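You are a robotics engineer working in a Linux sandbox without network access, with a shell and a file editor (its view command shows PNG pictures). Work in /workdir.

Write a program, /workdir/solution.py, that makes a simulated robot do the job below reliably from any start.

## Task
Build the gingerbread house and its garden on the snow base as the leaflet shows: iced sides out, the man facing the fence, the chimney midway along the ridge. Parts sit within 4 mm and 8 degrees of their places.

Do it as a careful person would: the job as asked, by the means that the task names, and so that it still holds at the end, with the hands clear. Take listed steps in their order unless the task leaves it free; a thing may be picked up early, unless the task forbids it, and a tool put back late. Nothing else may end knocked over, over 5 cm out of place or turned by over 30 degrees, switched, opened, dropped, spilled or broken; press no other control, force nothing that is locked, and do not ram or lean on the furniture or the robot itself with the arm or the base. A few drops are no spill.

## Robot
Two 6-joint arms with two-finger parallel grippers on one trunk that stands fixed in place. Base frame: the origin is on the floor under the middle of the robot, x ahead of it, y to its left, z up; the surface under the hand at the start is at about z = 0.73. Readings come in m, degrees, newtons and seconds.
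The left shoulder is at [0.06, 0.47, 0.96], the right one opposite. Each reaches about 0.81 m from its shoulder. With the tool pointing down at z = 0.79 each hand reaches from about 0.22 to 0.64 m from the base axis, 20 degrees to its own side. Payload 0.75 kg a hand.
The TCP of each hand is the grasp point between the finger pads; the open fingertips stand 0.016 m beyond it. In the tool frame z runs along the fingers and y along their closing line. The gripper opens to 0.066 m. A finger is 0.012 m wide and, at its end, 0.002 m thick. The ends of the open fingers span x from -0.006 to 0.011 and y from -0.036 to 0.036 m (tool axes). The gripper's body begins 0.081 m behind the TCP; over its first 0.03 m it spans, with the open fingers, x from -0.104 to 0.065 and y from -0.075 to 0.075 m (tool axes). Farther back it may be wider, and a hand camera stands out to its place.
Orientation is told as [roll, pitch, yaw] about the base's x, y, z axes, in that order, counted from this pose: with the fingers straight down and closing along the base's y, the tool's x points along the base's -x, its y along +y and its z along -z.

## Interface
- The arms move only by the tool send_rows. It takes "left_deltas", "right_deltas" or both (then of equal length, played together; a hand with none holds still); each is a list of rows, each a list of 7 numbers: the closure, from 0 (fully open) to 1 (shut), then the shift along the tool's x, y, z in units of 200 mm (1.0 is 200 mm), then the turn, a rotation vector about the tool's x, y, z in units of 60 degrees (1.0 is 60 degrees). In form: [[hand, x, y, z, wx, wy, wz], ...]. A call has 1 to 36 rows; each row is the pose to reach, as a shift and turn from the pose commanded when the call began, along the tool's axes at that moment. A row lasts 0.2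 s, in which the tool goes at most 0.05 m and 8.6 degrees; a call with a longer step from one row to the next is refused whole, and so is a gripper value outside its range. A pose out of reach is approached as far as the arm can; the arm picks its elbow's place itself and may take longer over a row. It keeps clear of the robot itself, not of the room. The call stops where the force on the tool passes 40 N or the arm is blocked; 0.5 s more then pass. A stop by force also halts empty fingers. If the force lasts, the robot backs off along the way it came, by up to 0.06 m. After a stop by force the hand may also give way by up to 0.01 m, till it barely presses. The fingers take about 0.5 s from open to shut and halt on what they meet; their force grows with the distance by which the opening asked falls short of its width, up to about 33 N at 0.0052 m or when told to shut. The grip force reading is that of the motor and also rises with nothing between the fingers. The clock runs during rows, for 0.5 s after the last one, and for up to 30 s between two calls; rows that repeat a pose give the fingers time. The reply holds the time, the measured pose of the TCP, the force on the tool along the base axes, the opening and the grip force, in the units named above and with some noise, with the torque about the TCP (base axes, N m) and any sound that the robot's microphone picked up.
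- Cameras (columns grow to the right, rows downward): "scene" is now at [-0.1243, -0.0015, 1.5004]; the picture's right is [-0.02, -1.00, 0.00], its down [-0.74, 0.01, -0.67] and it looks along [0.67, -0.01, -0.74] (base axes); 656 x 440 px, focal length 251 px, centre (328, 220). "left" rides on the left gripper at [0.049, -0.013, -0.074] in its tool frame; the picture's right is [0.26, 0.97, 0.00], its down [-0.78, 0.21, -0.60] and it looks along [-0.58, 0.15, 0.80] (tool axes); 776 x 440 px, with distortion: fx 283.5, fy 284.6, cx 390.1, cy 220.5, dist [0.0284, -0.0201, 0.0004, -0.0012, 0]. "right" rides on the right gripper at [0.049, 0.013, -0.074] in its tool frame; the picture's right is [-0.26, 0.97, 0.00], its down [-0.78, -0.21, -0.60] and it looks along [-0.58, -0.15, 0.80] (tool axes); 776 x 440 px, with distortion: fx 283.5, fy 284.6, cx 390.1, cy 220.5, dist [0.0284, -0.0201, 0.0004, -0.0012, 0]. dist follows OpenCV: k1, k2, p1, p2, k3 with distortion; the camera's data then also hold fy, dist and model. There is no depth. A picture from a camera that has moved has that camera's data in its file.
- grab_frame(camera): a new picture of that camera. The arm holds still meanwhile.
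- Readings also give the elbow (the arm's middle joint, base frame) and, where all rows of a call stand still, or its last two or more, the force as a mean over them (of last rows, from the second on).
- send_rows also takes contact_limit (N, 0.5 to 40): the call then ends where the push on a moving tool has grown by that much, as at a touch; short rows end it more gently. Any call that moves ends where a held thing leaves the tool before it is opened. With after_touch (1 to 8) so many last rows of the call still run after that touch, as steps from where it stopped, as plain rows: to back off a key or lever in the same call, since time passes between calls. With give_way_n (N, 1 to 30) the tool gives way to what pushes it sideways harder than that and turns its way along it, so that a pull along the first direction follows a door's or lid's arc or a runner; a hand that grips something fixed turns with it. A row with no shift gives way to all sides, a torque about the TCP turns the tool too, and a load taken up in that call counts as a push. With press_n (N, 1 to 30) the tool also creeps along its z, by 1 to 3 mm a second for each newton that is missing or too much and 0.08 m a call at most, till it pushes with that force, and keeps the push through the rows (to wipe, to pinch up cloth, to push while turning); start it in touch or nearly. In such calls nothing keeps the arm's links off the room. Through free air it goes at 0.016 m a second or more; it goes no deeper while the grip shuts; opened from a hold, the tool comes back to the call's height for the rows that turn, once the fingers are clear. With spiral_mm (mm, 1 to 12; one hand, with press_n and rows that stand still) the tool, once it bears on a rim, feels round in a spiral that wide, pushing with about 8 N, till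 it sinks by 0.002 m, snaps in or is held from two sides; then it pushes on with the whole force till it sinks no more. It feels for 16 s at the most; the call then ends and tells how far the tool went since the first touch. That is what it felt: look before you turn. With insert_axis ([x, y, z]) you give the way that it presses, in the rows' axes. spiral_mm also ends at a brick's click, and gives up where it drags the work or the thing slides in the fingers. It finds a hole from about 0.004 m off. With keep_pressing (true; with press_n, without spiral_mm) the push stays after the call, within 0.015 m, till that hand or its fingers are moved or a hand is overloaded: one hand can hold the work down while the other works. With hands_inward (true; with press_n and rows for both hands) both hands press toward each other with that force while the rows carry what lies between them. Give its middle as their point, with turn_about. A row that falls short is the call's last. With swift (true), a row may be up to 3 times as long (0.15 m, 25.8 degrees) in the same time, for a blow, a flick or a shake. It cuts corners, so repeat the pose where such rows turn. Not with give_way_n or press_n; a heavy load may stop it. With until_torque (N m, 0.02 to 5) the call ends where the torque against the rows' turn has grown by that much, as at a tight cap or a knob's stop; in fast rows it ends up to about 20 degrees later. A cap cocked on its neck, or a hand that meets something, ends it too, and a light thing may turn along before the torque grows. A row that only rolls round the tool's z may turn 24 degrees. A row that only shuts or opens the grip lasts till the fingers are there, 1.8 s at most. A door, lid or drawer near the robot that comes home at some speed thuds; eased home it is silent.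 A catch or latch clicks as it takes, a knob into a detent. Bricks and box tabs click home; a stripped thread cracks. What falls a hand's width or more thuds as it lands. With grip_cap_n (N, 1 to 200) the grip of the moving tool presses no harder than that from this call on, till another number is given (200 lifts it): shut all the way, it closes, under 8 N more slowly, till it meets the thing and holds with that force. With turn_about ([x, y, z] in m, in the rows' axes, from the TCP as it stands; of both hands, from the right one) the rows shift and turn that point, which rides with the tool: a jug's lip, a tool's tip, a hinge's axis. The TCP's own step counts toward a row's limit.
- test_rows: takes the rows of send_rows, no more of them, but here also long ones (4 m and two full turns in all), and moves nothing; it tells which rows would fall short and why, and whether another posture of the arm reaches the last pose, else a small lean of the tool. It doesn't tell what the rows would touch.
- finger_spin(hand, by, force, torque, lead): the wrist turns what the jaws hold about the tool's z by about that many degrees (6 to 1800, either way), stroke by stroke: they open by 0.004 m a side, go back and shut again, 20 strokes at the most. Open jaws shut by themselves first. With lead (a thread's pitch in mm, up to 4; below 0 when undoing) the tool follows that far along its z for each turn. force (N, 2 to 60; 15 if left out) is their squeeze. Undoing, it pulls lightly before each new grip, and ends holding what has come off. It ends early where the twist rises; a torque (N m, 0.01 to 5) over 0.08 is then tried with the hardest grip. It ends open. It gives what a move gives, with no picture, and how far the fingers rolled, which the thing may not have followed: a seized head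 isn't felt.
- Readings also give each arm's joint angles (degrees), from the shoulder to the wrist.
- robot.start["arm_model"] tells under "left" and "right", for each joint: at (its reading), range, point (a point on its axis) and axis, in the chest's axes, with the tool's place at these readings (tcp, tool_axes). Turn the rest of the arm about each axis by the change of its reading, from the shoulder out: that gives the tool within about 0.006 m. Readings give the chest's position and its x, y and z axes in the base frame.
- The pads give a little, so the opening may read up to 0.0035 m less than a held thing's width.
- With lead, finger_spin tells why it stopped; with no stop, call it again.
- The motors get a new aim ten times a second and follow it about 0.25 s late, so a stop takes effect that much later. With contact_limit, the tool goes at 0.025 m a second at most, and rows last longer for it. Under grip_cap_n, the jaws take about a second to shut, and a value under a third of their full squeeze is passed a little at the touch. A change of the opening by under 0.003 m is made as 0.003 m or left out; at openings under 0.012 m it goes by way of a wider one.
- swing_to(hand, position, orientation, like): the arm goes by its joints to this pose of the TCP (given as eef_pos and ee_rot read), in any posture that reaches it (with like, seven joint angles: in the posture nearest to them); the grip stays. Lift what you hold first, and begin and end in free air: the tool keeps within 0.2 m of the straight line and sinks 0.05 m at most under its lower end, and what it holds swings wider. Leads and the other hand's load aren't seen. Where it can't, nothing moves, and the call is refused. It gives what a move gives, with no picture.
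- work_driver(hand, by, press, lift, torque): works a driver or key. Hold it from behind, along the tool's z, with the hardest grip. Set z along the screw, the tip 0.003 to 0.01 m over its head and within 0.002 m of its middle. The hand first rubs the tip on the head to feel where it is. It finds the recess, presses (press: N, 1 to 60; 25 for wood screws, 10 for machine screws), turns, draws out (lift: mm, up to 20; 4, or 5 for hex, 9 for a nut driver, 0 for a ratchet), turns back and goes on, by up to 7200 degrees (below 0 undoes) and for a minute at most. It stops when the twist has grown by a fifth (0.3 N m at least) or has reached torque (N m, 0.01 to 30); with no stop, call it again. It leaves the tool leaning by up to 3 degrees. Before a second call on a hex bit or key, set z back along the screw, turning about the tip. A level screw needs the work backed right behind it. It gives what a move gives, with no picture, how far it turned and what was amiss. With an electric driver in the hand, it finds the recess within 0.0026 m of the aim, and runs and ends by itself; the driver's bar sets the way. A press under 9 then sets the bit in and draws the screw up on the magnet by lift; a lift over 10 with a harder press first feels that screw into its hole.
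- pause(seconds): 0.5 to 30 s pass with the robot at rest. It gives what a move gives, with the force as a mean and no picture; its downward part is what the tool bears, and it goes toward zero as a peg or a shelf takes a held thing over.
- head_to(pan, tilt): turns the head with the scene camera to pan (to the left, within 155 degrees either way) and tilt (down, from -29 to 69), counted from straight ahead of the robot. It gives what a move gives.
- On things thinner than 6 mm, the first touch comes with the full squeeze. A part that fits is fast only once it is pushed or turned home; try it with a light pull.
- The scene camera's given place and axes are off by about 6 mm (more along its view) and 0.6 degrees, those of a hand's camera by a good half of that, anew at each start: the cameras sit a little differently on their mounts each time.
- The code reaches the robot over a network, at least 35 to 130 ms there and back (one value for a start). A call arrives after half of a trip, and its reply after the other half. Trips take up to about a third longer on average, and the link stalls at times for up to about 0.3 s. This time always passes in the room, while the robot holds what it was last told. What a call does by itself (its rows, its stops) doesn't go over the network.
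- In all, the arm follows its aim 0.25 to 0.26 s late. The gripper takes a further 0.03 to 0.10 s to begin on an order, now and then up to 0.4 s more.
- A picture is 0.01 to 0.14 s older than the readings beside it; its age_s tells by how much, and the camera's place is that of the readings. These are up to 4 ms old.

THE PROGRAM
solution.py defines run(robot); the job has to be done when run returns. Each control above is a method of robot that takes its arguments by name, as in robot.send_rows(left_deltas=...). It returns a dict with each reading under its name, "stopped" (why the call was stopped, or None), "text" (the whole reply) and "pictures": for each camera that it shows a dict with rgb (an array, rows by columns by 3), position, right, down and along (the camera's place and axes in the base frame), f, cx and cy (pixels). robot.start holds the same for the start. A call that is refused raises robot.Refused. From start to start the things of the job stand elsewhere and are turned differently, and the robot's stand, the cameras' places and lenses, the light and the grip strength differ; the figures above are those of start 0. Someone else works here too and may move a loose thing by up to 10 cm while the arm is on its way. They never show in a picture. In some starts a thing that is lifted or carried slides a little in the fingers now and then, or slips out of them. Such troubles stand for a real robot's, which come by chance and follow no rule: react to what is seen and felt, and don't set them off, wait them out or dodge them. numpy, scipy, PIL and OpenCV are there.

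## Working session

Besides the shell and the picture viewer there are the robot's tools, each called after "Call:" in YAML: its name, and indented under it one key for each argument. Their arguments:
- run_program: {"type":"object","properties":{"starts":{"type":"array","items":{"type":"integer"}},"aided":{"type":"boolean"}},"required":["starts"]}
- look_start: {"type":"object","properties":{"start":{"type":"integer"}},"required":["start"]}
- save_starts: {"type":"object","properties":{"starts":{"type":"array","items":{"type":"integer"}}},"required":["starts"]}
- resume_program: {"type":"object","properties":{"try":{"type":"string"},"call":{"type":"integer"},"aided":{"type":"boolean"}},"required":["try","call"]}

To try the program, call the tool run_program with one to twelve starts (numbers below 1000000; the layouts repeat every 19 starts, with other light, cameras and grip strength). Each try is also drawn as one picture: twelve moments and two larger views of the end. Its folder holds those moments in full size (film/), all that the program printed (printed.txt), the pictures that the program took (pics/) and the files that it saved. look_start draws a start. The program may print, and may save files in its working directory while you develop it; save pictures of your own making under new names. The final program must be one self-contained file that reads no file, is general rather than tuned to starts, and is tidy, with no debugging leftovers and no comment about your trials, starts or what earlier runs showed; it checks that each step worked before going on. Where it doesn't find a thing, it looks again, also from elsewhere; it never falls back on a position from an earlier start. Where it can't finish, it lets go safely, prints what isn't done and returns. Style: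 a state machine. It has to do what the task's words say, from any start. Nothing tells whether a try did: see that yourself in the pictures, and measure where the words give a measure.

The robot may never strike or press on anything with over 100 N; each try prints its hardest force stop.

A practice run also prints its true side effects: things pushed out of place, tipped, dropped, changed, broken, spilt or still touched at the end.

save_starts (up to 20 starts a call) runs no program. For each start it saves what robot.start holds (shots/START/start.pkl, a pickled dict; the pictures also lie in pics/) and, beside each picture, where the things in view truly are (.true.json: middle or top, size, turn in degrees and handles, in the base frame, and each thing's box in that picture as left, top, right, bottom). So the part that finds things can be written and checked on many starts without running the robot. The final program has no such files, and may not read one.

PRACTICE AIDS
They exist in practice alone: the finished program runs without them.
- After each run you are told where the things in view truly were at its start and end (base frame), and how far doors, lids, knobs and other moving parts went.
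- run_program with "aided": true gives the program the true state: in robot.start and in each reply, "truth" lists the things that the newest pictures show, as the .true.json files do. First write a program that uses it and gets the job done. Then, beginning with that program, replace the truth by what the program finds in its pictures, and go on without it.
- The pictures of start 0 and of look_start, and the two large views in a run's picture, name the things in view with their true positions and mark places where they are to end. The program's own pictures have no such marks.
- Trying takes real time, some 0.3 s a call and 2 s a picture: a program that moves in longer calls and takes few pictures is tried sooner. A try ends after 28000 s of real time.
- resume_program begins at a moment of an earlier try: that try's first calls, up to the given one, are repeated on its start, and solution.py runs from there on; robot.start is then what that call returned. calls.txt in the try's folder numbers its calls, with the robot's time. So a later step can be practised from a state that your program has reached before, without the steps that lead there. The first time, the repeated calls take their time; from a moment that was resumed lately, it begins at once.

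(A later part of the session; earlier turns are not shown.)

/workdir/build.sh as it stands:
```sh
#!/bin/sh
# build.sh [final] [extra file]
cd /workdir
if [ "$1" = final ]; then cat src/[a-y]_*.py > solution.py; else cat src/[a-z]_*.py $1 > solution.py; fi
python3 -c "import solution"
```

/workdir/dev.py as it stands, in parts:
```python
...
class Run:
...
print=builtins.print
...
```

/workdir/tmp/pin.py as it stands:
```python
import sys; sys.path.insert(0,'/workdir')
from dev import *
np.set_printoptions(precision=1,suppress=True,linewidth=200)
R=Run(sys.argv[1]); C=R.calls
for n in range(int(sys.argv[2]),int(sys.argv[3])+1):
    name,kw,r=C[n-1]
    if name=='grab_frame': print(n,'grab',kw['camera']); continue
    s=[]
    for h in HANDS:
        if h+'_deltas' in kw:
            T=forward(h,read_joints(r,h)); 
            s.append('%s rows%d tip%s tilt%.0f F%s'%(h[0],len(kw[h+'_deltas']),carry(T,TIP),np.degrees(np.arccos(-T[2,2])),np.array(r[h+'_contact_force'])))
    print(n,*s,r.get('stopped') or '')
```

```bash
cd /workdir; for d in runs/052_start* runs/045_start* runs/048_start*; do echo $(echo $d | cut -c6-) $(grep "RESULT chimney" $d/trace.txt | sed 's/.*RESULT chimney//; s/jams 0//') $(grep "FINAL chimney" $d/trace.txt | sed 's/.*chimney/F/'); done | awk '{print}' | cut -c1-150 | tail -32
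```

```text
052_start209 True [1.8 0.8] [0.3 1.6 0.8] true [-1.7 2.8 1.5 0. 0. ] F [-0.3 2.6 1.5 0. 0. ]
052_start211 True [0.9 0.5] [-0.5 0.6 0.4] true [-1.3 0.8 1.5 0. 0. ] F [-1.5 -0.6 1.5 0. 0. ]
052_start212 True [1.2 0.6] [ 0.3 -1. 0.7] true [-0.7 -0. 1.5 0. 0. ] F [-0.7 -0. 1.5 0. 0. ]
052_start213 True [0.9 1. ] [ 0.1 -0.6 0.6] true [-0.7 -0. 1.5 0. 0. ] F [-1.1 -0.2 1.5 0. 0. ]
052_start215 True [1.1 0.8] [ 0.8 -0.3 0.7] true [ 0.1 -0.2 1.5 0. 0. ] F [-0.5 0.6 1.5 0. 0. ]
052_start216 True [1.4 0.6] [1.2 0.2 0.6] true [0.9 0.5 1.5 0. 0. ] F [-0.5 0.6 1.5 0. 0. ]
052_start218 True [2.2 0.7] [ 0.1 -2.1 0.4] true [-1.1 -1.2 1.5 0. 0. ] F [-0.3 -0.6 1.5 0. 0. ]
052_start219 True [2.1 0.8] [ 0.6 -1.9 0.7] true [-1.5 -0.6 1.5 0. 0. ] F [-1.5 -0.6 1.5 0. 0. ]
052_start221 True [1. 0.7] [ 0.2 -0.7 0.7] true [-0.7 -0. 1.5 -1. 0. ] F [-0.7 -0.8 1.5 0. 0. ]
052_start224 True [1.7 0.7] [ 1.1 -1.2 0.6] true [ 0.7 -0.2 1.5 -1. 0. ] F [-0.1 -0.8 1.5 -1. 0. ]
052_start226 True [1.1 0.5] [ 0.1 -1. 0.5] true [ 0.1 -0.2 1.5 -1. 0. ] F [ 0.7 -0.9 1.5 -1. 0. ]
052_start234 True [1.9 0.9] [ 0.4 -1.8 0.7] true [-1.3 -0.8 1.5 0. 0. ] F [-1.3 -0.8 1.5 0. 0. ]
045_start102 True jams 1 [2.4 0.8] [-0.5 2.2 0.8] true [-0.9 1.9 1.5 0. 0. ] F [-0.2 1.1 1.5 0. 0. ]
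045_start104 True jams 1 [2.9 0.9] [0.5 2.8 0.8] true [-0.9 3.4 1.5 0. 0. ] F [-0.9 3.4 1.5 0. 0. ]
045_start108 True jams 1 [1.7 0.8] [-0.1 -1.6 0.3] true [-1.2 -1.6 1.5 0. 0. ] F [-1.2 -1.6 1.5 0. 0. ]
045_start109 True jams 1 [1.9 0.9] [-0.6 1.6 0.8] true [-0.9 1.9 1.5 0. 0. ] F [-0.2 1.1 1.5 0. 0. ]
045_start112 True jams 1 [2.2 0.9] [0.5 2. 0.7] true [-0.9 2.6 1.5 -1. 0. ] F [ 0.5 2.5 1.5 -1. 0. ]
045_start113 True jams 2 [1.8 0.8] [1. 1.3 0.7] true [ 0.5 2.5 1.5 -1. 0. ] F [-0.9 2.6 1.5 0. 0. ]
045_start95 True jams 1 [2.4 0.7] [0.2 2.3 0.7] true [-0.8 3.3 1.5 0. 0. ] F [-0.9 1.9 1.5 0. 0. ]
045_start96 True jams 1 [0.7 0.7] [ 0.2 -0.4 0.5] true [-0.3 -0.3 1.5 0. 0. ] F [-0.9 1.9 1.5 0. 0. ]
045_start97 True jams 1 [0.5 0.7] [-0. -0.1 0.5] true [-1.1 0.6 1.5 0. 0. ] F [-0.4 1.2 1.5 0. 0. ]
045_start98 True jams 1 [0.8 0.7] [0.1 0.4 0.7] true [-1. 1.2 1.5 0. 0. ] F [-1.8 0.6 1.5 0. 0. ]
048_start118 F [ 327.7 -203.6 -115.5 -54. 0. ]
048_start119 True [1. 0.8] [ 0.3 -0.8 0.6] true [-0.4 0.5 1.5 0. 0. ] F [-1.1 -0.2 1.5 0. 0. ]
048_start120 F [ 342.9 -207.5 -115.5 -57. 0. ]
048_start122 True [1.1 0.1] [-0.4 -0.8 0.7] true [-1.3 -0. 1.5 0. 0. ] F [-0.7 -0.8 1.5 -1. 0. ]
048_start124 True [1.6 0.9] [ 0.3 -1.5 0.6] true [-1.7 -0.2 1.5 0. 0. ] F [-1. 0.5 1.5 0. 0. ]
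048_start125 True [1.9 0.4] [-0.3 -1.8 0.5] true [-1.4 -1.4 1.5 0. 0. ] F [-1.4 -1.4 1.5 0. 0. ]
048_start126 True [1. 0.5] [-0. 0.8 0.5] true [-1. 1.2 1.5 0. 0. ] F [-1. 1.2 1.5 0. 0. ]
048_start129 True [1.1 0.7] [-0.4 0.7 0.7] true [-0.4 0.5 1.5 0. 0. ] F [-0.4 0.5 1.5 0. 0. ]
048_start130 F [ 303.6 -207.1 -115.5 -34. 0. ]
048_start133 True [0.7 0.9] [-0.3 -0.5 0.3] true [-0.8 0.4 1.5 0. 0. ] F [-0.9 -0.3 1.5 0. 0. ]
```

```bash
cd /workdir; cat exp/x_drop.py; cat drops.py; sed -n '/^def plan_showing/,/^def plan_set_down/p' src/g_planning.py; sed -n '/    def identify/,$p' src/e_world.py
```

```text
MAX_CALLS = 1500
PARTIAL = True
def dev_setup(b):
    rng = np.random.default_rng(int(sum(abs(v) for v in TAP.start['left_joint angles']) * 10) + globals().get('SEED', 0))
    for s in b.spots:
        if s.kind == 'lollipop': s.tries = s.most_tries
    plan = {s.name: (str(rng.choice(['grip', 'bring', 'align'], p=[.2, .65, .15])), rng.random())
            for s in b.spots if s.kind != 'lollipop' and rng.random() < 0.4}
    print('PLAN', plan)
    old_play = Rig.play
    def play(self, paths, free=True, shakes=None, **o):
        hand = b.world.holder()
        if hand in paths and plan.get(b.wanted.name, (0,))[0] == LOG['states'][-1][0]:
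            state, share = plan.pop(b.wanted.name); path = paths[hand]
            old_play(self, {hand: path if state == 'grip' else path[:max(1, round(share * len(path)))]}, free)
            part, hand.held = hand.held, None
            print('FAKE drop', b.wanted.name, state, round(share, 2), part.centre())
            self.grip(hand, hand.opening + 6); self.grip(hand, hand.opening)
            raise Dropped()
        return old_play(self, paths, free, shakes, **o)
    Rig.play = play
"""One line for each drop: where it fell and how the recovery went."""
import sys,glob,re
for f in sorted(glob.glob(f'runs/{sys.argv[1]}_start*/trace.txt')):
    if len(sys.argv)>2 and f.split('start')[1].split('/')[0] not in sys.argv[2].split(','): continue
    L=open(f).read().split('\n'); print('==',f[9:-10]); i=0
    while i<len(L):
        m=re.match(r'NOTE_DROP \[(.*?)\] call (\d+)',L[i])
        if m:
            fake=[l for l in L[max(0,i-3):i] if l.startswith('FAKE')]; out=[]; j=i+1; end='?'
            while j<len(L) and not L[j].startswith('NOTE_DROP'):
                l=L[j]; s=re.match(r'([A-Z_]+) \[(.*?)\] call (\d+)',l)
                if s and s[1] in('HAND_OVER','SET_DOWN','BEGIN_SEARCH','GRIP','BACK_OFF'): out.append({'HAND_OVER':'H','SET_DOWN':'D','BEGIN_SEARCH':'S','GRIP':'g','BACK_OFF':'!'}[s[1]])
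                if s and s[2]!=m[1]: end='GAVE UP @'+s[3]; break
                k=re.match(r'    identify .* e(-?\d+) ',l)
                if k: out.append('(%s)'%k[1])
                if 'RESULT' in l and ' True ' in l: end='ok'; break
                j+=1
            print('  ',m[2],m[1][:16],' '.join(fake[0].split()[-6:-3][:0] or re.findall(r'(grip|bring|align) ([\d.]+)',fake[0])[0]) if fake else 'REAL',''.join(out)[:90],end)
        i+=1
def plan_showing(world, holder):
    """The poses of a hand and of the idle one in which the latter's camera faces the held part's iced side."""
    part, viewer, obstacles = holder.held, world.other(holder), Obstacles(scenery(world, [holder.held]))
    options, point = [], np.array([350.0, 0, 960])
    for azimuth, elevation, overhand in product(range(0, 360, 20), range(-30, 61, 15), (False, True)):
        vantage = gazing(viewer, point, azimuth, elevation, 230, overhand)
        normal = unit(carry(vantage, viewer.camera.local[:3, 3]) - point)
        across, cost = unit(np.cross(Z, normal)), strain(viewer.solve(vantage))
        facing = pose(np.c_[across, np.cross(normal, across), normal], point)
        for twirl, slant in product(range(0, 360, 20), (-30, 0, 30)) if cost < 8 else ():
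            tool = facing @ turn(X, slant) @ turn(Z, twirl) @ shift(*-part.middle) @ inverse(part.local)
            options.append((cost + strain(holder.solve(tool)) + abs(slant) / 30, tool, vantage))

    def crowded(tool, vantage):
        arms = holder.body(tool) + [(tool @ part.local, [part.hull])], viewer.body(vantage, FULL_OPENING)
        room = min(Obstacles(arms[0]).clearance(arms[1], 50), obstacles.clearance(arms[0] + arms[1], 50))
        return crowding(room / 3 - 8)

    return cheapest(options, crowded)[1]


def plan_set_down(world, hand):
    def identify(self, part, clues, near, berths):
        """Puts a part where it best explains some pictures, near a point or in a berth; returns the evidence."""
        sketch, floor = Sketch(part.pieces, part.middle, part.radius, part.colour), self.floor(near)
        guesses = berths + sketch.guesses(clues, floor, near, self.rng)
        evidence = [self.fit(part, clues, guess) for guess in guesses]
        place = guesses[np.argmax(evidence)]
        corners = carry(place, part.hull.corners)
        sunk = (floor(corners) - corners[:, 2]).max()
        place = shift(z=sunk * (0 < sunk < 7)) @ place
        part.settle(self.mat, inverse(self.mat.world()) @ place, about(part.middle, ROUGHLY))
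        facing = max(unit(clue.camera[:3, 3] - part.centre()) @ place[:3, 2] for clue in clues)
        part.doubted = part.name in LOOK_ALIKE_FLIPS and facing < 0.4
        return max(evidence)

    def calibrate(self, hand):
        """Finds how the camera sits on the hand from the finger tips in its picture."""
        prior = self.belief.doubt(hand.camera, hand.tool)
        tips = [FingerTip(side, hand.opening) for side in (-1, 1)]
        match = Match(hand.view, inverse(hand.camera.local), prior, tips, [], self.rng)
        if match.quality >= 0.6:
            self.belief.absorb(hand.camera, hand.tool, match.place, prior, match.covariance)
        return match.quality >= 0.6
```

```bash
cd /workdir; grep -n "LOOK_ALIKE_FLIPS" src/b_shapes.py src/e_world.py | head -2; sed "s/rng.random() < 0.4}/rng.random() < {'roof': 0.7, 'man': 0.7, 'wall': 0.3}.get(s.kind, 0.15)}/" exp/x_drop.py > exp/x_drop2.py; sed -i "s/'GRIP','BACK_OFF')/'GRIP','BACK_OFF','PRESENT')/; s/'BACK_OFF':'!'}/'BACK_OFF':'!','PRESENT':'P'}/" drops.py; ./build.sh && timeout 500 python3 exp/dry.py 0 -117 1 2>&1 | tail -2 | cut -c1-300; ./build.sh exp/x_drop2.py; cp -r src old/src_053
```

```text
src/e_world.py:17:LOOK_ALIKE_FLIPS = {"wall": (Y,), "front gable": (Y,), "man": (Y,), "roof": (X, Y, Z)}
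src/e_world.py:211:        guesses += [part.local @ turn_about(part.middle, axis, 180) for axis in LOOK_ALIKE_FLIPS.get(part.name, ())]
NOTES 479 hand lolli
OFF [] calls 581 t 768.4999999999998 real 38 cpu 41
```

Call:
run_program:
  starts: [237,256,242,228,233,240,244,229]
  aided: true

```text
start 237: the program ran to its end; ended at 1389 s after 793 calls; force stops 0; side effects: none; picture: runs/053_start237/film.png
truly, at the start (base frame, m): snow base middle [0.5, 0.067, 0.746], turned 6.0 degrees; gingerbread side wall middle [0.357, 0.335, 0.776], turned -90.0 degrees; gingerbread side wall middle [0.409, 0.335, 0.776], turned -90.0 degrees; gingerbread front gable middle [0.617, 0.335, 0.797], turned -90.0 degrees; gingerbread back gable middle [0.565, 0.335, 0.797], turned -90.0 degrees; gingerbread roof panel middle [0.461, 0.335, 0.784], turned -90.0 degrees; gingerbread roof panel middle [0.513, 0.335, 0.784], turned -90.0 degrees; gingerbread chimney middle [0.567, -0.325, 0.773], turned -90.0 degrees; forked tree half middle [0.432, -0.235, 0.771], turned -90.0 degrees; pointed tree half middle [0.497, -0.235, 0.774], turned -90.0 degrees; forked tree half middle [0.432, -0.325, 0.771], turned -90.0 degrees; pointed tree half middle [0.497, -0.325, 0.774], turned -90.0 degrees; gingerbread fence middle [0.367, -0.231, 0.76], turned -90.0 degrees; gingerbread fence middle [0.367, -0.329, 0.76], turned -90.0 degrees; gingerbread man middle [0.562, -0.223, 0.771], turned -90.0 degrees; red lollipop middle [0.649, -0.316, 0.759], turned 101.0 degrees
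truly, at the end (base frame, m): snow base middle [0.43, 0.003, 0.746], turned -38.0 degrees; gingerbread side wall middle [0.486, 0.002, 0.782], turned 52.0 degrees; gingerbread side wall middle [0.416, 0.058, 0.782], turned -128.0 degrees; gingerbread front gable middle [0.426, -0.001, 0.813], turned -38.0 degrees; gingerbread back gable middle [0.475, 0.062, 0.813], turned 142.0 degrees; gingerbread roof panel middle [0.422, 0.053, 0.841], turned -128.0 degrees; gingerbread roof panel middle [0.479, 0.008, 0.841], turned 52.0 degrees; gingerbread chimney middle [0.45, 0.03, 0.89], turned -38.0 degrees; forked tree half middle [0.486, -0.091, 0.776], turned -38.0 degrees; pointed tree half middle [0.486, -0.091, 0.79], turned -129.0 degrees; forked tree half middle [0.325, 0.034, 0.776], turned 142.0 degrees; pointed tree half middle [0.325, 0.034, 0.79], turned -128.0 degrees; gingerbread fence middle [0.416, -0.107, 0.765], turned -38.0 degrees; gingerbread fence middle [0.328, -0.038, 0.765], turned -38.0 degrees; gingerbread man middle [0.37, -0.016, 0.777], turned -37.0 degrees; red lollipop middle [0.649, -0.316, 0.759], turned 101.0 degrees
NOTES 34 the arm fell short; 133 note wall; 155 hand wall; 306 note roof; 324 note roof; 389 pres roof; 621 thud; 622 note man; 645 hand man; 660 hand man; 792 not done: right lollipop; 792 not done: left lollipop
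OFF [] calls 793 t 1388.5 real 2434 cpu 215

start 256: the program ran to its end; ended at 1306 s after 746 calls; force stops 0; side effects: none; picture: runs/053_start256/film.png
truly, at the start (base frame, m): snow base middle [0.5, 0.067, 0.746], turned 6.0 degrees; gingerbread side wall middle [0.357, 0.335, 0.776], turned -90.0 degrees; gingerbread side wall middle [0.409, 0.335, 0.776], turned -90.0 degrees; gingerbread front gable middle [0.617, 0.335, 0.797], turned -90.0 degrees; gingerbread back gable middle [0.565, 0.335, 0.797], turned -90.0 degrees; gingerbread roof panel middle [0.461, 0.335, 0.784], turned -90.0 degrees; gingerbread roof panel middle [0.513, 0.335, 0.784], turned -90.0 degrees; gingerbread chimney middle [0.567, -0.325, 0.773], turned -90.0 degrees; forked tree half middle [0.432, -0.235, 0.771], turned -90.0 degrees; pointed tree half middle [0.497, -0.235, 0.774], turned -90.0 degrees; forked tree half middle [0.432, -0.325, 0.771], turned -90.0 degrees; pointed tree half middle [0.497, -0.325, 0.774], turned -90.0 degrees; gingerbread fence middle [0.367, -0.231, 0.76], turned -90.0 degrees; gingerbread fence middle [0.367, -0.329, 0.76], turned -90.0 degrees; gingerbread man middle [0.562, -0.223, 0.771], turned -90.0 degrees; red lollipop middle [0.649, -0.316, 0.759], turned 101.0 degrees
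truly, at the end (base frame, m): snow base middle [0.43, 0.002, 0.746], turned -37.0 degrees; gingerbread side wall middle [0.486, 0.002, 0.782], turned 52.0 degrees; gingerbread side wall middle [0.415, 0.058, 0.782], turned -128.0 degrees; gingerbread front gable middle [0.426, -0.001, 0.813], turned -38.0 degrees; gingerbread back gable middle [0.475, 0.062, 0.813], turned 142.0 degrees; gingerbread roof panel middle [0.479, 0.008, 0.841], turned 52.0 degrees; gingerbread roof panel middle [0.422, 0.052, 0.841], turned -128.0 degrees; gingerbread chimney middle [0.45, 0.03, 0.89], turned -38.0 degrees; forked tree half middle [0.487, -0.092, 0.776], turned -37.0 degrees; pointed tree half middle [0.487, -0.092, 0.79], turned -124.0 degrees; forked tree half middle [0.325, 0.033, 0.776], turned 142.0 degrees; pointed tree half middle [0.325, 0.033, 0.79], turned -128.0 degrees; gingerbread fence middle [0.328, -0.039, 0.765], turned -37.0 degrees; gingerbread fence middle [0.416, -0.107, 0.765], turned -37.0 degrees; gingerbread man middle [0.369, -0.017, 0.777], turned -38.0 degrees; red lollipop middle [0.649, -0.316, 0.759], turned 101.0 degrees
NOTES 35 the arm fell short; 146 note wall; 169 pres wall; 174 hand wall; 189 hand wall; 306 note roof; 327 pres roof; 364 note roof; 384 pres roof; 389 pres roof; 394 hand roof; 408 hand roof; 623 note point; 745 not done: right lollipop; 745 not done: left lollipop
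OFF [] calls 746 t 1306.1 real 2184 cpu 205

start 242: the program ran to its end; ended at 1337 s after 776 calls; force stops 0; side effects: none; picture: runs/053_start242/film.png
truly, at the start (base frame, m): snow base middle [0.464, 0.005, 0.746], turned 27.0 degrees; gingerbread side wall middle [0.357, 0.335, 0.776], turned -90.0 degrees; gingerbread side wall middle [0.409, 0.335, 0.776], turned -90.0 degrees; gingerbread front gable middle [0.617, 0.335, 0.797], turned -90.0 degrees; gingerbread back gable middle [0.565, 0.335, 0.797], turned -90.0 degrees; gingerbread roof panel middle [0.461, 0.335, 0.784], turned -90.0 degrees; gingerbread roof panel middle [0.513, 0.335, 0.784], turned -90.0 degrees; gingerbread chimney middle [0.567, -0.325, 0.773], turned -90.0 degrees; forked tree half middle [0.432, -0.235, 0.771], turned -90.0 degrees; pointed tree half middle [0.497, -0.235, 0.774], turned -90.0 degrees; forked tree half middle [0.432, -0.325, 0.771], turned -90.0 degrees; pointed tree half middle [0.497, -0.325, 0.774], turned -90.0 degrees; gingerbread fence middle [0.367, -0.231, 0.76], turned -90.0 degrees; gingerbread fence middle [0.367, -0.329, 0.76], turned -90.0 degrees; gingerbread man middle [0.562, -0.223, 0.771], turned -90.0 degrees; red lollipop middle [0.613, -0.341, 0.752], turned 71.0 degrees
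truly, at the end (base frame, m): snow base middle [0.427, 0.0, 0.746], turned -39.0 degrees; gingerbread side wall middle [0.484, -0.001, 0.782], turned 51.0 degrees; gingerbread side wall middle [0.415, 0.057, 0.782], turned -130.0 degrees; gingerbread front gable middle [0.424, -0.002, 0.813], turned -40.0 degrees; gingerbread back gable middle [0.474, 0.059, 0.813], turned 140.0 degrees; gingerbread roof panel middle [0.422, 0.052, 0.841], turned -130.0 degrees; gingerbread roof panel middle [0.476, 0.005, 0.841], turned 50.0 degrees; gingerbread chimney middle [0.449, 0.028, 0.89], turned -40.0 degrees; forked tree half middle [0.481, -0.095, 0.776], turned -40.0 degrees; pointed tree half middle [0.481, -0.095, 0.79], turned -130.0 degrees; forked tree half middle [0.324, 0.034, 0.776], turned -39.0 degrees; pointed tree half middle [0.324, 0.035, 0.791], turned -129.0 degrees; gingerbread fence middle [0.324, -0.038, 0.765], turned -39.0 degrees; gingerbread fence middle [0.411, -0.109, 0.765], turned -39.0 degrees; gingerbread man middle [0.367, -0.017, 0.777], turned -39.0 degrees; red lollipop middle [0.612, -0.339, 0.752], turned 71.0 degrees
NOTES 216 note front; 273 note roof; 292 pres roof; 328 note roof; 375 pres roof; 617 thud; 618 note man; 638 note man; 659 hand man; 673 hand man; 775 not done: right lollipop; 775 not done: left lollipop
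OFF [] calls 776 t 1337.1 real 2246 cpu 219

start 228: the program ran to its end; ended at 1450 s after 838 calls; force stops 0; side effects: none; picture: runs/053_start228/film.png
truly, at the start (base frame, m): snow base middle [0.443, 0.009, 0.746], turned 50.0 degrees; gingerbread side wall middle [0.357, 0.335, 0.776], turned -90.0 degrees; gingerbread side wall middle [0.409, 0.335, 0.776], turned -90.0 degrees; gingerbread front gable middle [0.617, 0.335, 0.797], turned -90.0 degrees; gingerbread back gable middle [0.565, 0.335, 0.797], turned -90.0 degrees; gingerbread roof panel middle [0.461, 0.335, 0.784], turned -90.0 degrees; gingerbread roof panel middle [0.513, 0.335, 0.784], turned -90.0 degrees; gingerbread chimney middle [0.567, -0.325, 0.773], turned -89.0 degrees; forked tree half middle [0.432, -0.235, 0.771], turned -90.0 degrees; pointed tree half middle [0.497, -0.235, 0.774], turned -90.0 degrees; forked tree half middle [0.432, -0.325, 0.771], turned -90.0 degrees; pointed tree half middle [0.497, -0.325, 0.774], turned -90.0 degrees; gingerbread fence middle [0.367, -0.231, 0.76], turned -90.0 degrees; gingerbread fence middle [0.367, -0.329, 0.76], turned -90.0 degrees; gingerbread man middle [0.562, -0.223, 0.771], turned -90.0 degrees; red lollipop middle [0.603, -0.312, 0.754], turned -153.0 degrees
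truly, at the end (base frame, m): snow base middle [0.426, 0.0, 0.746], turned -39.0 degrees; gingerbread side wall middle [0.483, 0.0, 0.782], turned 51.0 degrees; gingerbread side wall middle [0.413, 0.056, 0.782], turned -129.0 degrees; gingerbread front gable middle [0.423, -0.004, 0.813], turned -39.0 degrees; gingerbread back gable middle [0.473, 0.058, 0.813], turned 141.0 degrees; gingerbread roof panel middle [0.288, 0.164, 0.738], turned -98.0 degrees; gingerbread roof panel middle [0.42, 0.05, 0.841], turned -129.0 degrees; gingerbread chimney middle [0.567, -0.325, 0.773], turned -89.0 degrees; forked tree half middle [0.321, 0.033, 0.776], turned 141.0 degrees; pointed tree half middle [0.321, 0.034, 0.79], turned 51.0 degrees; forked tree half middle [0.48, -0.094, 0.776], turned -39.0 degrees; pointed tree half middle [0.479, -0.094, 0.79], turned -129.0 degrees; gingerbread fence middle [0.411, -0.108, 0.765], turned -38.0 degrees; gingerbread fence middle [0.323, -0.039, 0.765], turned -39.0 degrees; gingerbread man middle [0.365, -0.018, 0.777], turned -39.0 degrees; red lollipop middle [0.603, -0.312, 0.754], turned -153.0 degrees
NOTES 119 note wall; 139 pres wall; 145 hand wall; 159 hand wall; 221 thud; 222 note wall; 242 pres wall; 247 hand wall; 263 hand wall; 386 note roof; 414 pres roof; 419 pres roof; 424 hand roof; 590 note forke; 679 thud; 680 note man; 702 hand man; 789 note fence; 837 not done: right lollipop; 837 not done: left lollipop
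OFF [] calls 838 t 1449.9 real 2349 cpu 230

start 233: the program ran to its end; ended at 1529 s after 810 calls; force stops 0; side effects: none; picture: runs/053_start233/film.png
truly, at the start (base frame, m): snow base middle [0.412, -0.055, 0.746], turned 6.0 degrees; gingerbread side wall middle [0.357, 0.335, 0.776], turned -90.0 degrees; gingerbread side wall middle [0.409, 0.335, 0.776], turned -90.0 degrees; gingerbread front gable middle [0.617, 0.335, 0.797], turned -90.0 degrees; gingerbread back gable middle [0.565, 0.335, 0.797], turned -90.0 degrees; gingerbread roof panel middle [0.461, 0.335, 0.784], turned -90.0 degrees; gingerbread roof panel middle [0.513, 0.335, 0.784], turned -90.0 degrees; gingerbread chimney middle [0.567, -0.325, 0.773], turned -90.0 degrees; forked tree half middle [0.432, -0.235, 0.771], turned -90.0 degrees; pointed tree half middle [0.497, -0.235, 0.774], turned -90.0 degrees; forked tree half middle [0.432, -0.325, 0.771], turned -90.0 degrees; pointed tree half middle [0.497, -0.325, 0.774], turned -90.0 degrees; gingerbread fence middle [0.367, -0.231, 0.76], turned -90.0 degrees; gingerbread fence middle [0.367, -0.329, 0.76], turned -90.0 degrees; gingerbread man middle [0.562, -0.223, 0.771], turned -90.0 degrees; red lollipop middle [0.629, -0.315, 0.772], turned -90.0 degrees
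truly, at the end (base frame, m): snow base middle [0.423, 0.0, 0.746], turned -40.0 degrees; gingerbread side wall middle [0.411, 0.056, 0.782], turned -130.0 degrees; gingerbread side wall middle [0.48, -0.003, 0.782], turned 50.0 degrees; gingerbread front gable middle [0.419, -0.003, 0.813], turned -40.0 degrees; gingerbread back gable middle [0.471, 0.057, 0.813], turned 140.0 degrees; gingerbread roof panel middle [0.473, 0.004, 0.841], turned 50.0 degrees; gingerbread roof panel middle [0.418, 0.051, 0.841], turned -130.0 degrees; gingerbread chimney middle [0.445, 0.027, 0.89], turned -40.0 degrees; forked tree half middle [0.475, -0.096, 0.776], turned 140.0 degrees; pointed tree half middle [0.32, 0.034, 0.79], turned -130.0 degrees; forked tree half middle [0.319, 0.034, 0.776], turned 140.0 degrees; pointed tree half middle [0.476, -0.097, 0.79], turned -131.0 degrees; gingerbread fence middle [0.319, -0.038, 0.765], turned -40.0 degrees; gingerbread fence middle [0.404, -0.109, 0.765], turned -40.0 degrees; gingerbread man middle [0.362, -0.018, 0.777], turned -40.0 degrees; red lollipop middle [0.629, -0.315, 0.772], turned -90.0 degrees
NOTES 64 note wall; 117 pres wall; 123 hand wall; 137 hand wall; 299 note roof; 318 pres roof; 324 hand roof; 377 note roof; 397 hand roof; 412 hand roof; 654 thud; 655 note man; 675 pres man; 681 hand man; 729 note fence; 809 not done: right lollipop; 809 not done: left lollipop
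OFF [] calls 810 t 1528.4 real 2600 cpu 241

start 240: the program ran to its end; ended at 1507 s after 818 calls; force stops 0; side effects: none; picture: runs/053_start240/film.png
truly, at the start (base frame, m): snow base middle [0.444, 0.048, 0.746], turned -80.0 degrees; gingerbread side wall middle [0.357, 0.335, 0.776], turned -90.0 degrees; gingerbread side wall middle [0.409, 0.335, 0.776], turned -90.0 degrees; gingerbread front gable middle [0.617, 0.335, 0.797], turned -90.0 degrees; gingerbread back gable middle [0.565, 0.335, 0.797], turned -90.0 degrees; gingerbread roof panel middle [0.461, 0.335, 0.784], turned -90.0 degrees; gingerbread roof panel middle [0.513, 0.335, 0.784], turned -90.0 degrees; gingerbread chimney middle [0.567, -0.325, 0.773], turned -90.0 degrees; forked tree half middle [0.432, -0.235, 0.771], turned -90.0 degrees; pointed tree half middle [0.497, -0.235, 0.774], turned -90.0 degrees; forked tree half middle [0.432, -0.325, 0.771], turned -90.0 degrees; pointed tree half middle [0.497, -0.325, 0.774], turned -90.0 degrees; gingerbread fence middle [0.367, -0.231, 0.76], turned -90.0 degrees; gingerbread fence middle [0.367, -0.329, 0.76], turned -90.0 degrees; gingerbread man middle [0.562, -0.223, 0.771], turned -90.0 degrees; red lollipop middle [0.629, -0.315, 0.772], turned -90.0 degrees
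truly, at the end (base frame, m): snow base middle [0.427, -0.001, 0.746], turned -38.0 degrees; gingerbread side wall middle [0.483, -0.001, 0.782], turned 52.0 degrees; gingerbread side wall middle [0.413, 0.055, 0.782], turned -128.0 degrees; gingerbread front gable middle [0.423, -0.004, 0.813], turned -38.0 degrees; gingerbread back gable middle [0.472, 0.059, 0.813], turned 142.0 degrees; gingerbread roof panel middle [0.476, 0.005, 0.841], turned 52.0 degrees; gingerbread roof panel middle [0.419, 0.05, 0.841], turned -128.0 degrees; gingerbread chimney middle [0.447, 0.027, 0.89], turned -38.0 degrees; forked tree half middle [0.483, -0.095, 0.776], turned 142.0 degrees; pointed tree half middle [0.321, 0.031, 0.79], turned 52.0 degrees; forked tree half middle [0.322, 0.031, 0.776], turned -38.0 degrees; pointed tree half middle [0.483, -0.096, 0.79], turned -128.0 degrees; gingerbread fence middle [0.412, -0.109, 0.765], turned -38.0 degrees; gingerbread fence middle [0.324, -0.04, 0.765], turned -38.0 degrees; gingerbread man middle [0.366, -0.02, 0.777], turned -38.0 degrees; red lollipop middle [0.629, -0.315, 0.772], turned -90.0 degrees
NOTES 184 note roof; 203 pres roof; 208 pres roof; 213 hand roof; 312 note roof; 334 pres roof; 339 hand roof; 343 hand roof; 400 hand roof; 433 pres roof; 491 note chimn; 589 note point; 677 note man; 699 pres man; 704 hand man; 718 hand man; 817 not done: right lollipop; 817 not done: left lollipop
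OFF [] calls 818 t 1507.3 real 2612 cpu 266

start 244: the program ran to its end; ended at 1054 s after 652 calls; force stops 0; side effects: none; picture: runs/053_start244/film.png
truly, at the start (base frame, m): snow base middle [0.419, 0.002, 0.746], turned -128.0 degrees; gingerbread side wall middle [0.356, 0.334, 0.776], turned -90.0 degrees; gingerbread side wall middle [0.408, 0.334, 0.776], turned -90.0 degrees; gingerbread front gable middle [0.616, 0.335, 0.797], turned -90.0 degrees; gingerbread back gable middle [0.564, 0.335, 0.797], turned -90.0 degrees; gingerbread roof panel middle [0.46, 0.334, 0.784], turned -90.0 degrees; gingerbread roof panel middle [0.512, 0.335, 0.784], turned -90.0 degrees; gingerbread chimney middle [0.569, -0.325, 0.773], turned -90.0 degrees; forked tree half middle [0.433, -0.236, 0.771], turned -90.0 degrees; pointed tree half middle [0.498, -0.236, 0.774], turned -90.0 degrees; forked tree half middle [0.434, -0.326, 0.771], turned -90.0 degrees; pointed tree half middle [0.499, -0.326, 0.774], turned -90.0 degrees; gingerbread fence middle [0.368, -0.232, 0.76], turned -90.0 degrees; gingerbread fence middle [0.369, -0.33, 0.76], turned -90.0 degrees; gingerbread man middle [0.563, -0.223, 0.771], turned -90.0 degrees; red lollipop middle [0.649, -0.311, 0.759], turned 86.0 degrees
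truly, at the end (base frame, m): snow base middle [0.428, 0.0, 0.746], turned -39.0 degrees; gingerbread side wall middle [0.485, -0.001, 0.782], turned 51.0 degrees; gingerbread side wall middle [0.415, 0.056, 0.782], turned -129.0 degrees; gingerbread front gable middle [0.425, -0.003, 0.813], turned -39.0 degrees; gingerbread back gable middle [0.475, 0.059, 0.813], turned -39.0 degrees; gingerbread roof panel middle [0.421, 0.05, 0.841], turned -129.0 degrees; gingerbread roof panel middle [0.478, 0.005, 0.841], turned 51.0 degrees; gingerbread chimney middle [0.45, 0.028, 0.89], turned -39.0 degrees; forked tree half middle [0.483, -0.095, 0.776], turned 141.0 degrees; pointed tree half middle [0.484, -0.095, 0.79], turned -129.0 degrees; forked tree half middle [0.324, 0.034, 0.776], turned -39.0 degrees; pointed tree half middle [0.324, 0.035, 0.79], turned -129.0 degrees; gingerbread fence middle [0.413, -0.109, 0.765], turned -39.0 degrees; gingerbread fence middle [0.326, -0.04, 0.765], turned -39.0 degrees; gingerbread man middle [0.368, -0.019, 0.777], turned -39.0 degrees; red lollipop middle [0.65, -0.311, 0.759], turned 86.0 degrees
NOTES 124 thud; 125 note back ; 216 thud; 217 note roof; 237 hand roof; 516 note man; 651 not done: right lollipop; 651 not done: left lollipop
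OFF [] calls 652 t 1054.3 real 1854 cpu 172

start 229: the program ran to its end; ended at 1311 s after 683 calls; force stops 0; side effects: house roof on the floor; house man on the floor; picture: runs/053_start229/film.png
truly, at the start (base frame, m): snow base middle [0.52, 0.006, 0.746], turned -64.0 degrees; gingerbread side wall middle [0.407, 0.335, 0.776], turned -90.0 degrees; gingerbread side wall middle [0.459, 0.335, 0.776], turned -90.0 degrees; gingerbread front gable middle [0.667, 0.335, 0.797], turned -90.0 degrees; gingerbread back gable middle [0.615, 0.335, 0.797], turned -90.0 degrees; gingerbread roof panel middle [0.511, 0.335, 0.784], turned -90.0 degrees; gingerbread roof panel middle [0.563, 0.335, 0.784], turned -90.0 degrees; gingerbread chimney middle [0.617, -0.325, 0.773], turned -90.0 degrees; forked tree half middle [0.482, -0.235, 0.771], turned -90.0 degrees; pointed tree half middle [0.547, -0.235, 0.774], turned -90.0 degrees; forked tree half middle [0.482, -0.325, 0.771], turned -90.0 degrees; pointed tree half middle [0.547, -0.325, 0.774], turned -90.0 degrees; gingerbread fence middle [0.417, -0.231, 0.76], turned -90.0 degrees; gingerbread fence middle [0.417, -0.329, 0.76], turned -90.0 degrees; gingerbread man middle [0.612, -0.223, 0.771], turned -90.0 degrees; red lollipop middle [0.687, -0.338, 0.741], turned 99.0 degrees
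truly, at the end (base frame, m): snow base middle [0.447, -0.001, 0.746], turned -38.0 degrees; gingerbread side wall middle [0.434, 0.055, 0.782], turned -129.0 degrees; gingerbread side wall middle [0.505, -0.001, 0.782], turned 52.0 degrees; gingerbread front gable middle [0.444, -0.004, 0.813], turned -38.0 degrees; gingerbread back gable middle [0.494, 0.058, 0.813], turned 142.0 degrees; gingerbread roof panel middle [0.441, 0.05, 0.841], turned -129.0 degrees; gingerbread roof panel middle [0.405, -0.111, 0.003], turned -51.0 degrees; gingerbread chimney middle [0.617, -0.325, 0.773], turned -90.0 degrees; forked tree half middle [0.503, -0.096, 0.776], turned -38.0 degrees; pointed tree half middle [0.343, 0.032, 0.79], turned -129.0 degrees; forked tree half middle [0.343, 0.031, 0.776], turned 142.0 degrees; pointed tree half middle [0.503, -0.097, 0.79], turned -128.0 degrees; gingerbread fence middle [0.345, -0.042, 0.765], turned -38.0 degrees; gingerbread fence middle [0.433, -0.11, 0.765], turned -38.0 degrees; red lollipop middle [0.687, -0.338, 0.741], turned 99.0 degrees; red lollipop middle [0.689, -0.209, 0.741], turned 91.0 degrees
NOTES 63 note wall; 269 note roof; 290 pres roof; 292 note roof; 293 thud, thud; 411 note forke; 545 thud, thud; 545 note man; 610 no view of the place; 682 not done: right lollipop; 682 not done: left lollipop
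OFF [] calls 683 t 1311.1 real 1978 cpu 216
```

```bash
cd /workdir; python3 drops.py 053 | cut -c1-110; grep -n "fell short" -B7 -A4 runs/053_start237/trace.txt | cut -c1-200; python3 tmp/pin.py 053_start237 29 37 | cut -c1-200
```

```text
== start228
   119 left wall bring 0.43 S(105)gPHgHg ok
   222 right wall bring 0.49 S(71)gPHgHg ok
   386 left roof panel bring 0.59 S(25)gPPHg ok
   590 right forked tre align 0.78 S(52) ok
   680 man bring 0.75 S(55)gHg ok
   789 right fence grip 0.2 S(71)g ok
== start229
   63 left wall bring 0.19 S(72)g ok
   269 right roof panel bring 0.87 S(86)gP ?
   292 right roof panel REAL SSS GAVE UP @336
   411 right forked tre grip 0.61 S(52)g ok
   545 man bring 0.74 S(-10)(0)S(0)(-6)(4)S(0)! GAVE UP @612
== start233
   64 left wall bring 0.48 S(25)ggS(56)gPHgHg ok
   299 left roof panel bring 0.53 S(81)gPHg ok
   377 right roof panel bring 0.54 S(94)gHgHg ok
   655 man bring 0.77 S(44)gPHg ok
   729 left fence grip 0.66 S(19)g ok
== start237
   133 right wall grip 0.32 S(120)gHg ok
   306 left roof panel bring 0.04 S(79)g ?
   324 left roof panel REAL S(78)g ok
   622 man bring 0.25 S(41)gHgHg ok
== start240
   184 left roof panel bring 0.92 S(97)gPPHg ok
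   312 right roof panel bring 0.95 S(119)gPHHgS(55)gHg ok
   491 chimney align 0.66 S(6)(30) ok
   589 left pointed tre grip 0.62 S(27)g ok
   677 man bring 0.87 S(43)gPHgHg ok
== start242
   216 front gable bring 0.53 S(101)g ok
   273 left roof panel bring 0.08 S(75)gP ok
   328 right roof panel grip 0.53 S(86)g ok
   618 man bring 0.44 S(42)g ?
   638 man REAL S(53)gHgHg ok
== start244
   125 back gable bring 0.22 S(71)g ok
   217 left roof panel bring 0.37 S(105)gHg ok
   516 man grip 0.57 S(37)g ok
== start256
   146 right wall align 0.08 S(127)gPHgHg ok
   306 left roof panel grip 0.54 S(60)gP ok
   364 right roof panel bring 0.48 S(54)gPPHgHg ok
   623 right pointed tr align 0.19 S(36) ok
17-SLIDE_BASE [left wall] call 18 t=43 real=51 cpu=7
18-      base ok | #20l e47 q0.84 s157 z0.9 d1.3/0.2
19-      base ok | #22l e50 q0.88 s123 z1.4 d0.6/0.2
20-      nudge #23 0 [0.8] [0.8]
21-      base ok | #26r e51 q0.93 s112 z1.3 d2.2/0.1
22-      base ok | #28r e55 q0.95 s100 z0.9 d0.4/0.1
23-      nudge #30 0 [-0.1] [-0.1]
24:blocked: the arm fell short
25-BACK_OFF [left wall] call 34 t=72 real=107 cpu=12
26-CHOOSE [left wall] call 36 t=75 real=113 cpu=12
27-SLIDE_BASE [left wall] call 36 t=75 real=113 cpu=12
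28-      base ok | #40l e38 q0.80 s129 z0.8 d3.8/2.1
29 r rows2 tip[578.1 -17.  762.3] tilt30 F[-4.9 -4.4  1.2] 
30 r rows1 tip[576.5 -16.1 760.9] tilt30 F[ 7.   6.4 -2.5] 
31 r rows5 tip[575.7 -14.7 754.8] tilt30 F[ 0.  -0.2  3.4] 
32 l rows3 tip[384.3  32.6 751.8] tilt29 F[ 4.9 -6.7 -2.2] r rows3 tip[553.7 -11.3 753.9] tilt26 F[ 4.7  4.1 -2.4] 
33 l rows3 tip[360.7  55.5 754. ] tilt30 F[ 5.1 -7.4  0.6] r rows3 tip[523.3  -6.7 752.4] tilt21 F[ 4.1  2.5 -2. ] 
34 l rows3 tip[352.5  63.9 754.5] tilt30 F[ 6.3 -6.2  0.4] r rows3 tip[505.4  -3.7 751.2] tilt18 F[-0.3 -0.4 -2.4] 
35 l rows8 tip[347.2  64.8 756.8] tilt30 F[ 2.9 -3.6 -2.9] 
36 r rows8 tip[509.4 -10.1 786.4] tilt19 F[ 6.8  6.4 -1.6] 
37 r rows23 tip[ 255.5 -524.2 1029.5] tilt3 F[ 2.8 -0.6  0.6] 
```

```bash
cd /workdir; grep -n "^[A-Z_]* \[.*roof\|identify\|FAKE\|RESULT.*roof\|berths" runs/053_start228/trace.txt | awk -F: '$1>400' | sed -n 1,60p | grep -v "INSERT\|ALIGN\|POST\|STEER\|RELEASE" | cut -c1-140 | head -44; python3 - <<'E'
from dev import *
R=Run('053_start237'); print(R.calls[33][2]['text'][:500])
E
grep -n "back gable" src/b_shapes.py; sed -n '/^def gable/,/^def roof/p' src/b_shapes.py
```

```text
401:GRIP [left roof panel] call 431 t=758 real=1275 cpu=126
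405:BRING [left roof panel] call 438 t=767 real=1288 cpu=126
432:INSPECT [left roof panel] call 459 t=801 real=1360 cpu=136
437:    RESULT left roof panel True jams 1 [1.4 1.3] [ 0.2 -0.  -1.4] true [-0.4  0.2 -0.6  0.  45. ]
438:CHOOSE [left roof panel] call 461 t=801 real=1364 cpu=138
440:APPROACH [right roof panel] call 461 t=801 real=1364 cpu=138
443:CHOOSE [right roof panel] call 463 t=806 real=1369 cpu=139
445:APPROACH [right roof panel] call 463 t=806 real=1369 cpu=139
450:GRIP [right roof panel] call 467 t=809 real=1373 cpu=140
451:CHOOSE [right roof panel] call 473 t=818 real=1380 cpu=140
453:APPROACH [right roof panel] call 473 t=818 real=1380 cpu=140
458:GRIP [right roof panel] call 477 t=820 real=1384 cpu=141
459:CHOOSE [right roof panel] call 483 t=829 real=1391 cpu=141
461:APPROACH [right roof panel] call 483 t=829 real=1391 cpu=141
466:GRIP [right roof panel] call 487 t=832 real=1394 cpu=142
467:CHOOSE [right roof panel] call 494 t=841 real=1401 cpu=142
469:APPROACH [right roof panel] call 494 t=841 real=1401 cpu=142
474:CHOOSE [right roof panel] call 498 t=843 real=1405 cpu=143
476:APPROACH [right roof panel] call 498 t=843 real=1405 cpu=143
481:CHOOSE [right roof panel] call 502 t=846 real=1409 cpu=144
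483:APPROACH [right roof panel] call 502 t=846 real=1409 cpu=144
488:GRIP [right roof panel] call 506 t=849 real=1413 cpu=145
489:CHOOSE [right roof panel] call 511 t=858 real=1419 cpu=145
555:FAKE drop right forked tree half align 0.78 [482.9 -88.  789.4]
574:    berths [0, -14, 53]
575:    identify forked tree near [485.5 -83.9 763. ] e52 [482.3 -87.5 776.2] [-6.1 -7.9 -0. ] true [480. -94. 776.] -39.0 0
672:FAKE drop man bring 0.75 [365.5 -16.  916.5]
693:    berths [-7, -41]
694:    identify man near [379.   -1.5 763.3] e55 [372.9  -0.8 780. ] [-5.6 -7.7  3.1] true [372.  -6. 781.] -39.0 27
786:FAKE drop right fence grip 0.2 [ 371.  -226.6  790.3]
804:    berths [-21, 72, -5]
805:    identify fence near [ 366.8 -223.8  760.9] e71 [ 370.2 -226.5  761.6] [-10.   -0.1   0. ] true [ 367. -231.  760.] -90.0 0
t: 71.7
left_eef_pos: [0.3414, 0.0651, 0.7665]
left_ee_rot: [1.8, 29.6, 176.2]
left_contact_force: [6.3, -6.2, 0.4]
left_ft_torque: [0.03, -0.11, 0.02]
left_opening: 0.0
left_gripper_force: 14.9
left_joint angles: [64.9, 37.6, 0.0, 100.0, -47.1, 34.9, -81.8]
left_elbow: [0.157, 0.261, 1.1611]
left hand out of reach, approached as far as the arm can: row 2 (row 2: the arm would meet the robot's body; short by 0.011 m and 2.0 degrees)
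right_eef_pos: [0.5056, -0.0079, 0.7671]
right_ee_rot: [15.0, -
def gable_shape(front):
    down, out = np.array([1, -1]) / np.sqrt(2), np.array([1, 1]) / np.sqrt(2)
    peg = [(0, 118) + a * down + b * out
           for a, b in ((57, 0), (57, 6), (55, 10), (39, 10), (37, 6), (37, 0))]
    door = [arc(0, 31, 14, 90, 0, 7), [(14, 0)]] if front else []
    outline = mirrored(*door, [(38.8, 0), (40.8, 4), (40.8, 33), (49.2, 33), (49.2, 4), (51.2, 0),
                               (60, 0), (60, 58)], peg, [(0, 118)])
    marks = [(WHITE, stroke([(s * 35.5, 75), (0, 110)], 2.6)) for s in (-1, 1)]
    if front:
        marks.append((WHITE, stroke(np.vstack([(17.3, 3), arc(0, 31, 17.3, 0, 180, 13), (-17.3, 3)]), 2.4)))
        marks.append((RED, mirrored([(0, 64.3), (3, 68)], arc(5.5, 78, 5.6, -40, 140, 7), [(0, 79.5)])))
        marks += [(GREEN, disc(x, y, 3.2, 8)) for x in (-28, 28) for y in (11, 25, 39, 53)]
    else:
        marks += [(WHITE, disc(0, 72, 13, 24)), (YELLOW, disc(0, 72, 11, 24)),
                  (WHITE, rectangle(0, 72, 24, 2.2)), (WHITE, rectangle(0, 72, 2.2, 24))]
    return plate(outline, marks=marks, both_faces=not front)


def roof_shape():
```

```bash
cd /workdir && ls && wc -l src/*.py && cat build.sh && grep -n "plan_showing" -A22 src/g_planning.py | head -60
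```

```text
build.sh
crop.py
dev.py
drops.py
dump.py
exp
fin.py
jumps.py
mont.py
old
pics
res.py
runs
shots
show.py
solution.py
src
start0
sub.py
tmp
tr.py
   157 src/a_geometry.py
   318 src/b_shapes.py
   311 src/c_vision.py
    96 src/d_belief.py
   247 src/e_world.py
   217 src/f_motion.py
   661 src/g_planning.py
   625 src/h_builder.py
   189 src/z_dev.py
  2821 total
#!/bin/sh
# build.sh [final] [extra file]
cd /workdir
if [ "$1" = final ]; then cat src/[a-y]_*.py > solution.py; else cat src/[a-z]_*.py $1 > solution.py; fi
python3 -c "import solution"
428:def plan_showing(world, holder):
429-    """The poses of a hand and of the idle one in which the latter's camera faces the held part's iced side."""
430-    part, viewer, obstacles = holder.held, world.other(holder), Obstacles(scenery(world, [holder.held]))
431-    options, point = [], np.array([350.0, 0, 960])
432-    for azimuth, elevation, overhand in product(range(0, 360, 20), range(-30, 61, 15), (False, True)):
433-        vantage = gazing(viewer, point, azimuth, elevation, 230, overhand)
434-        normal = unit(carry(vantage, viewer.camera.local[:3, 3]) - point)
435-        across, cost = unit(np.cross(Z, normal)), strain(viewer.solve(vantage))
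436-        facing = pose(np.c_[across, np.cross(normal, across), normal], point)
437-        for twirl, slant in product(range(0, 360, 20), (-30, 0, 30)) if cost < 8 else ():
438-            tool = facing @ turn(X, slant) @ turn(Z, twirl) @ shift(*-part.middle) @ inverse(part.local)
439-            options.append((cost + strain(holder.solve(tool)) + abs(slant) / 30, tool, vantage))
440-
441-    def crowded(tool, vantage):
442-        arms = holder.body(tool) + [(tool @ part.local, [part.hull])], viewer.body(vantage, FULL_OPENING)
443-        room = min(Obstacles(arms[0]).clearance(arms[1], 50), obstacles.clearance(arms[0] + arms[1], 50))
444-        return crowding(room / 3 - 8)
445-
446-    return cheapest(options, crowded)[1]
447-
448-
449-def plan_set_down(world, hand):
450-    """The tool's pose that brings the held part down onto a free, level patch."""
```

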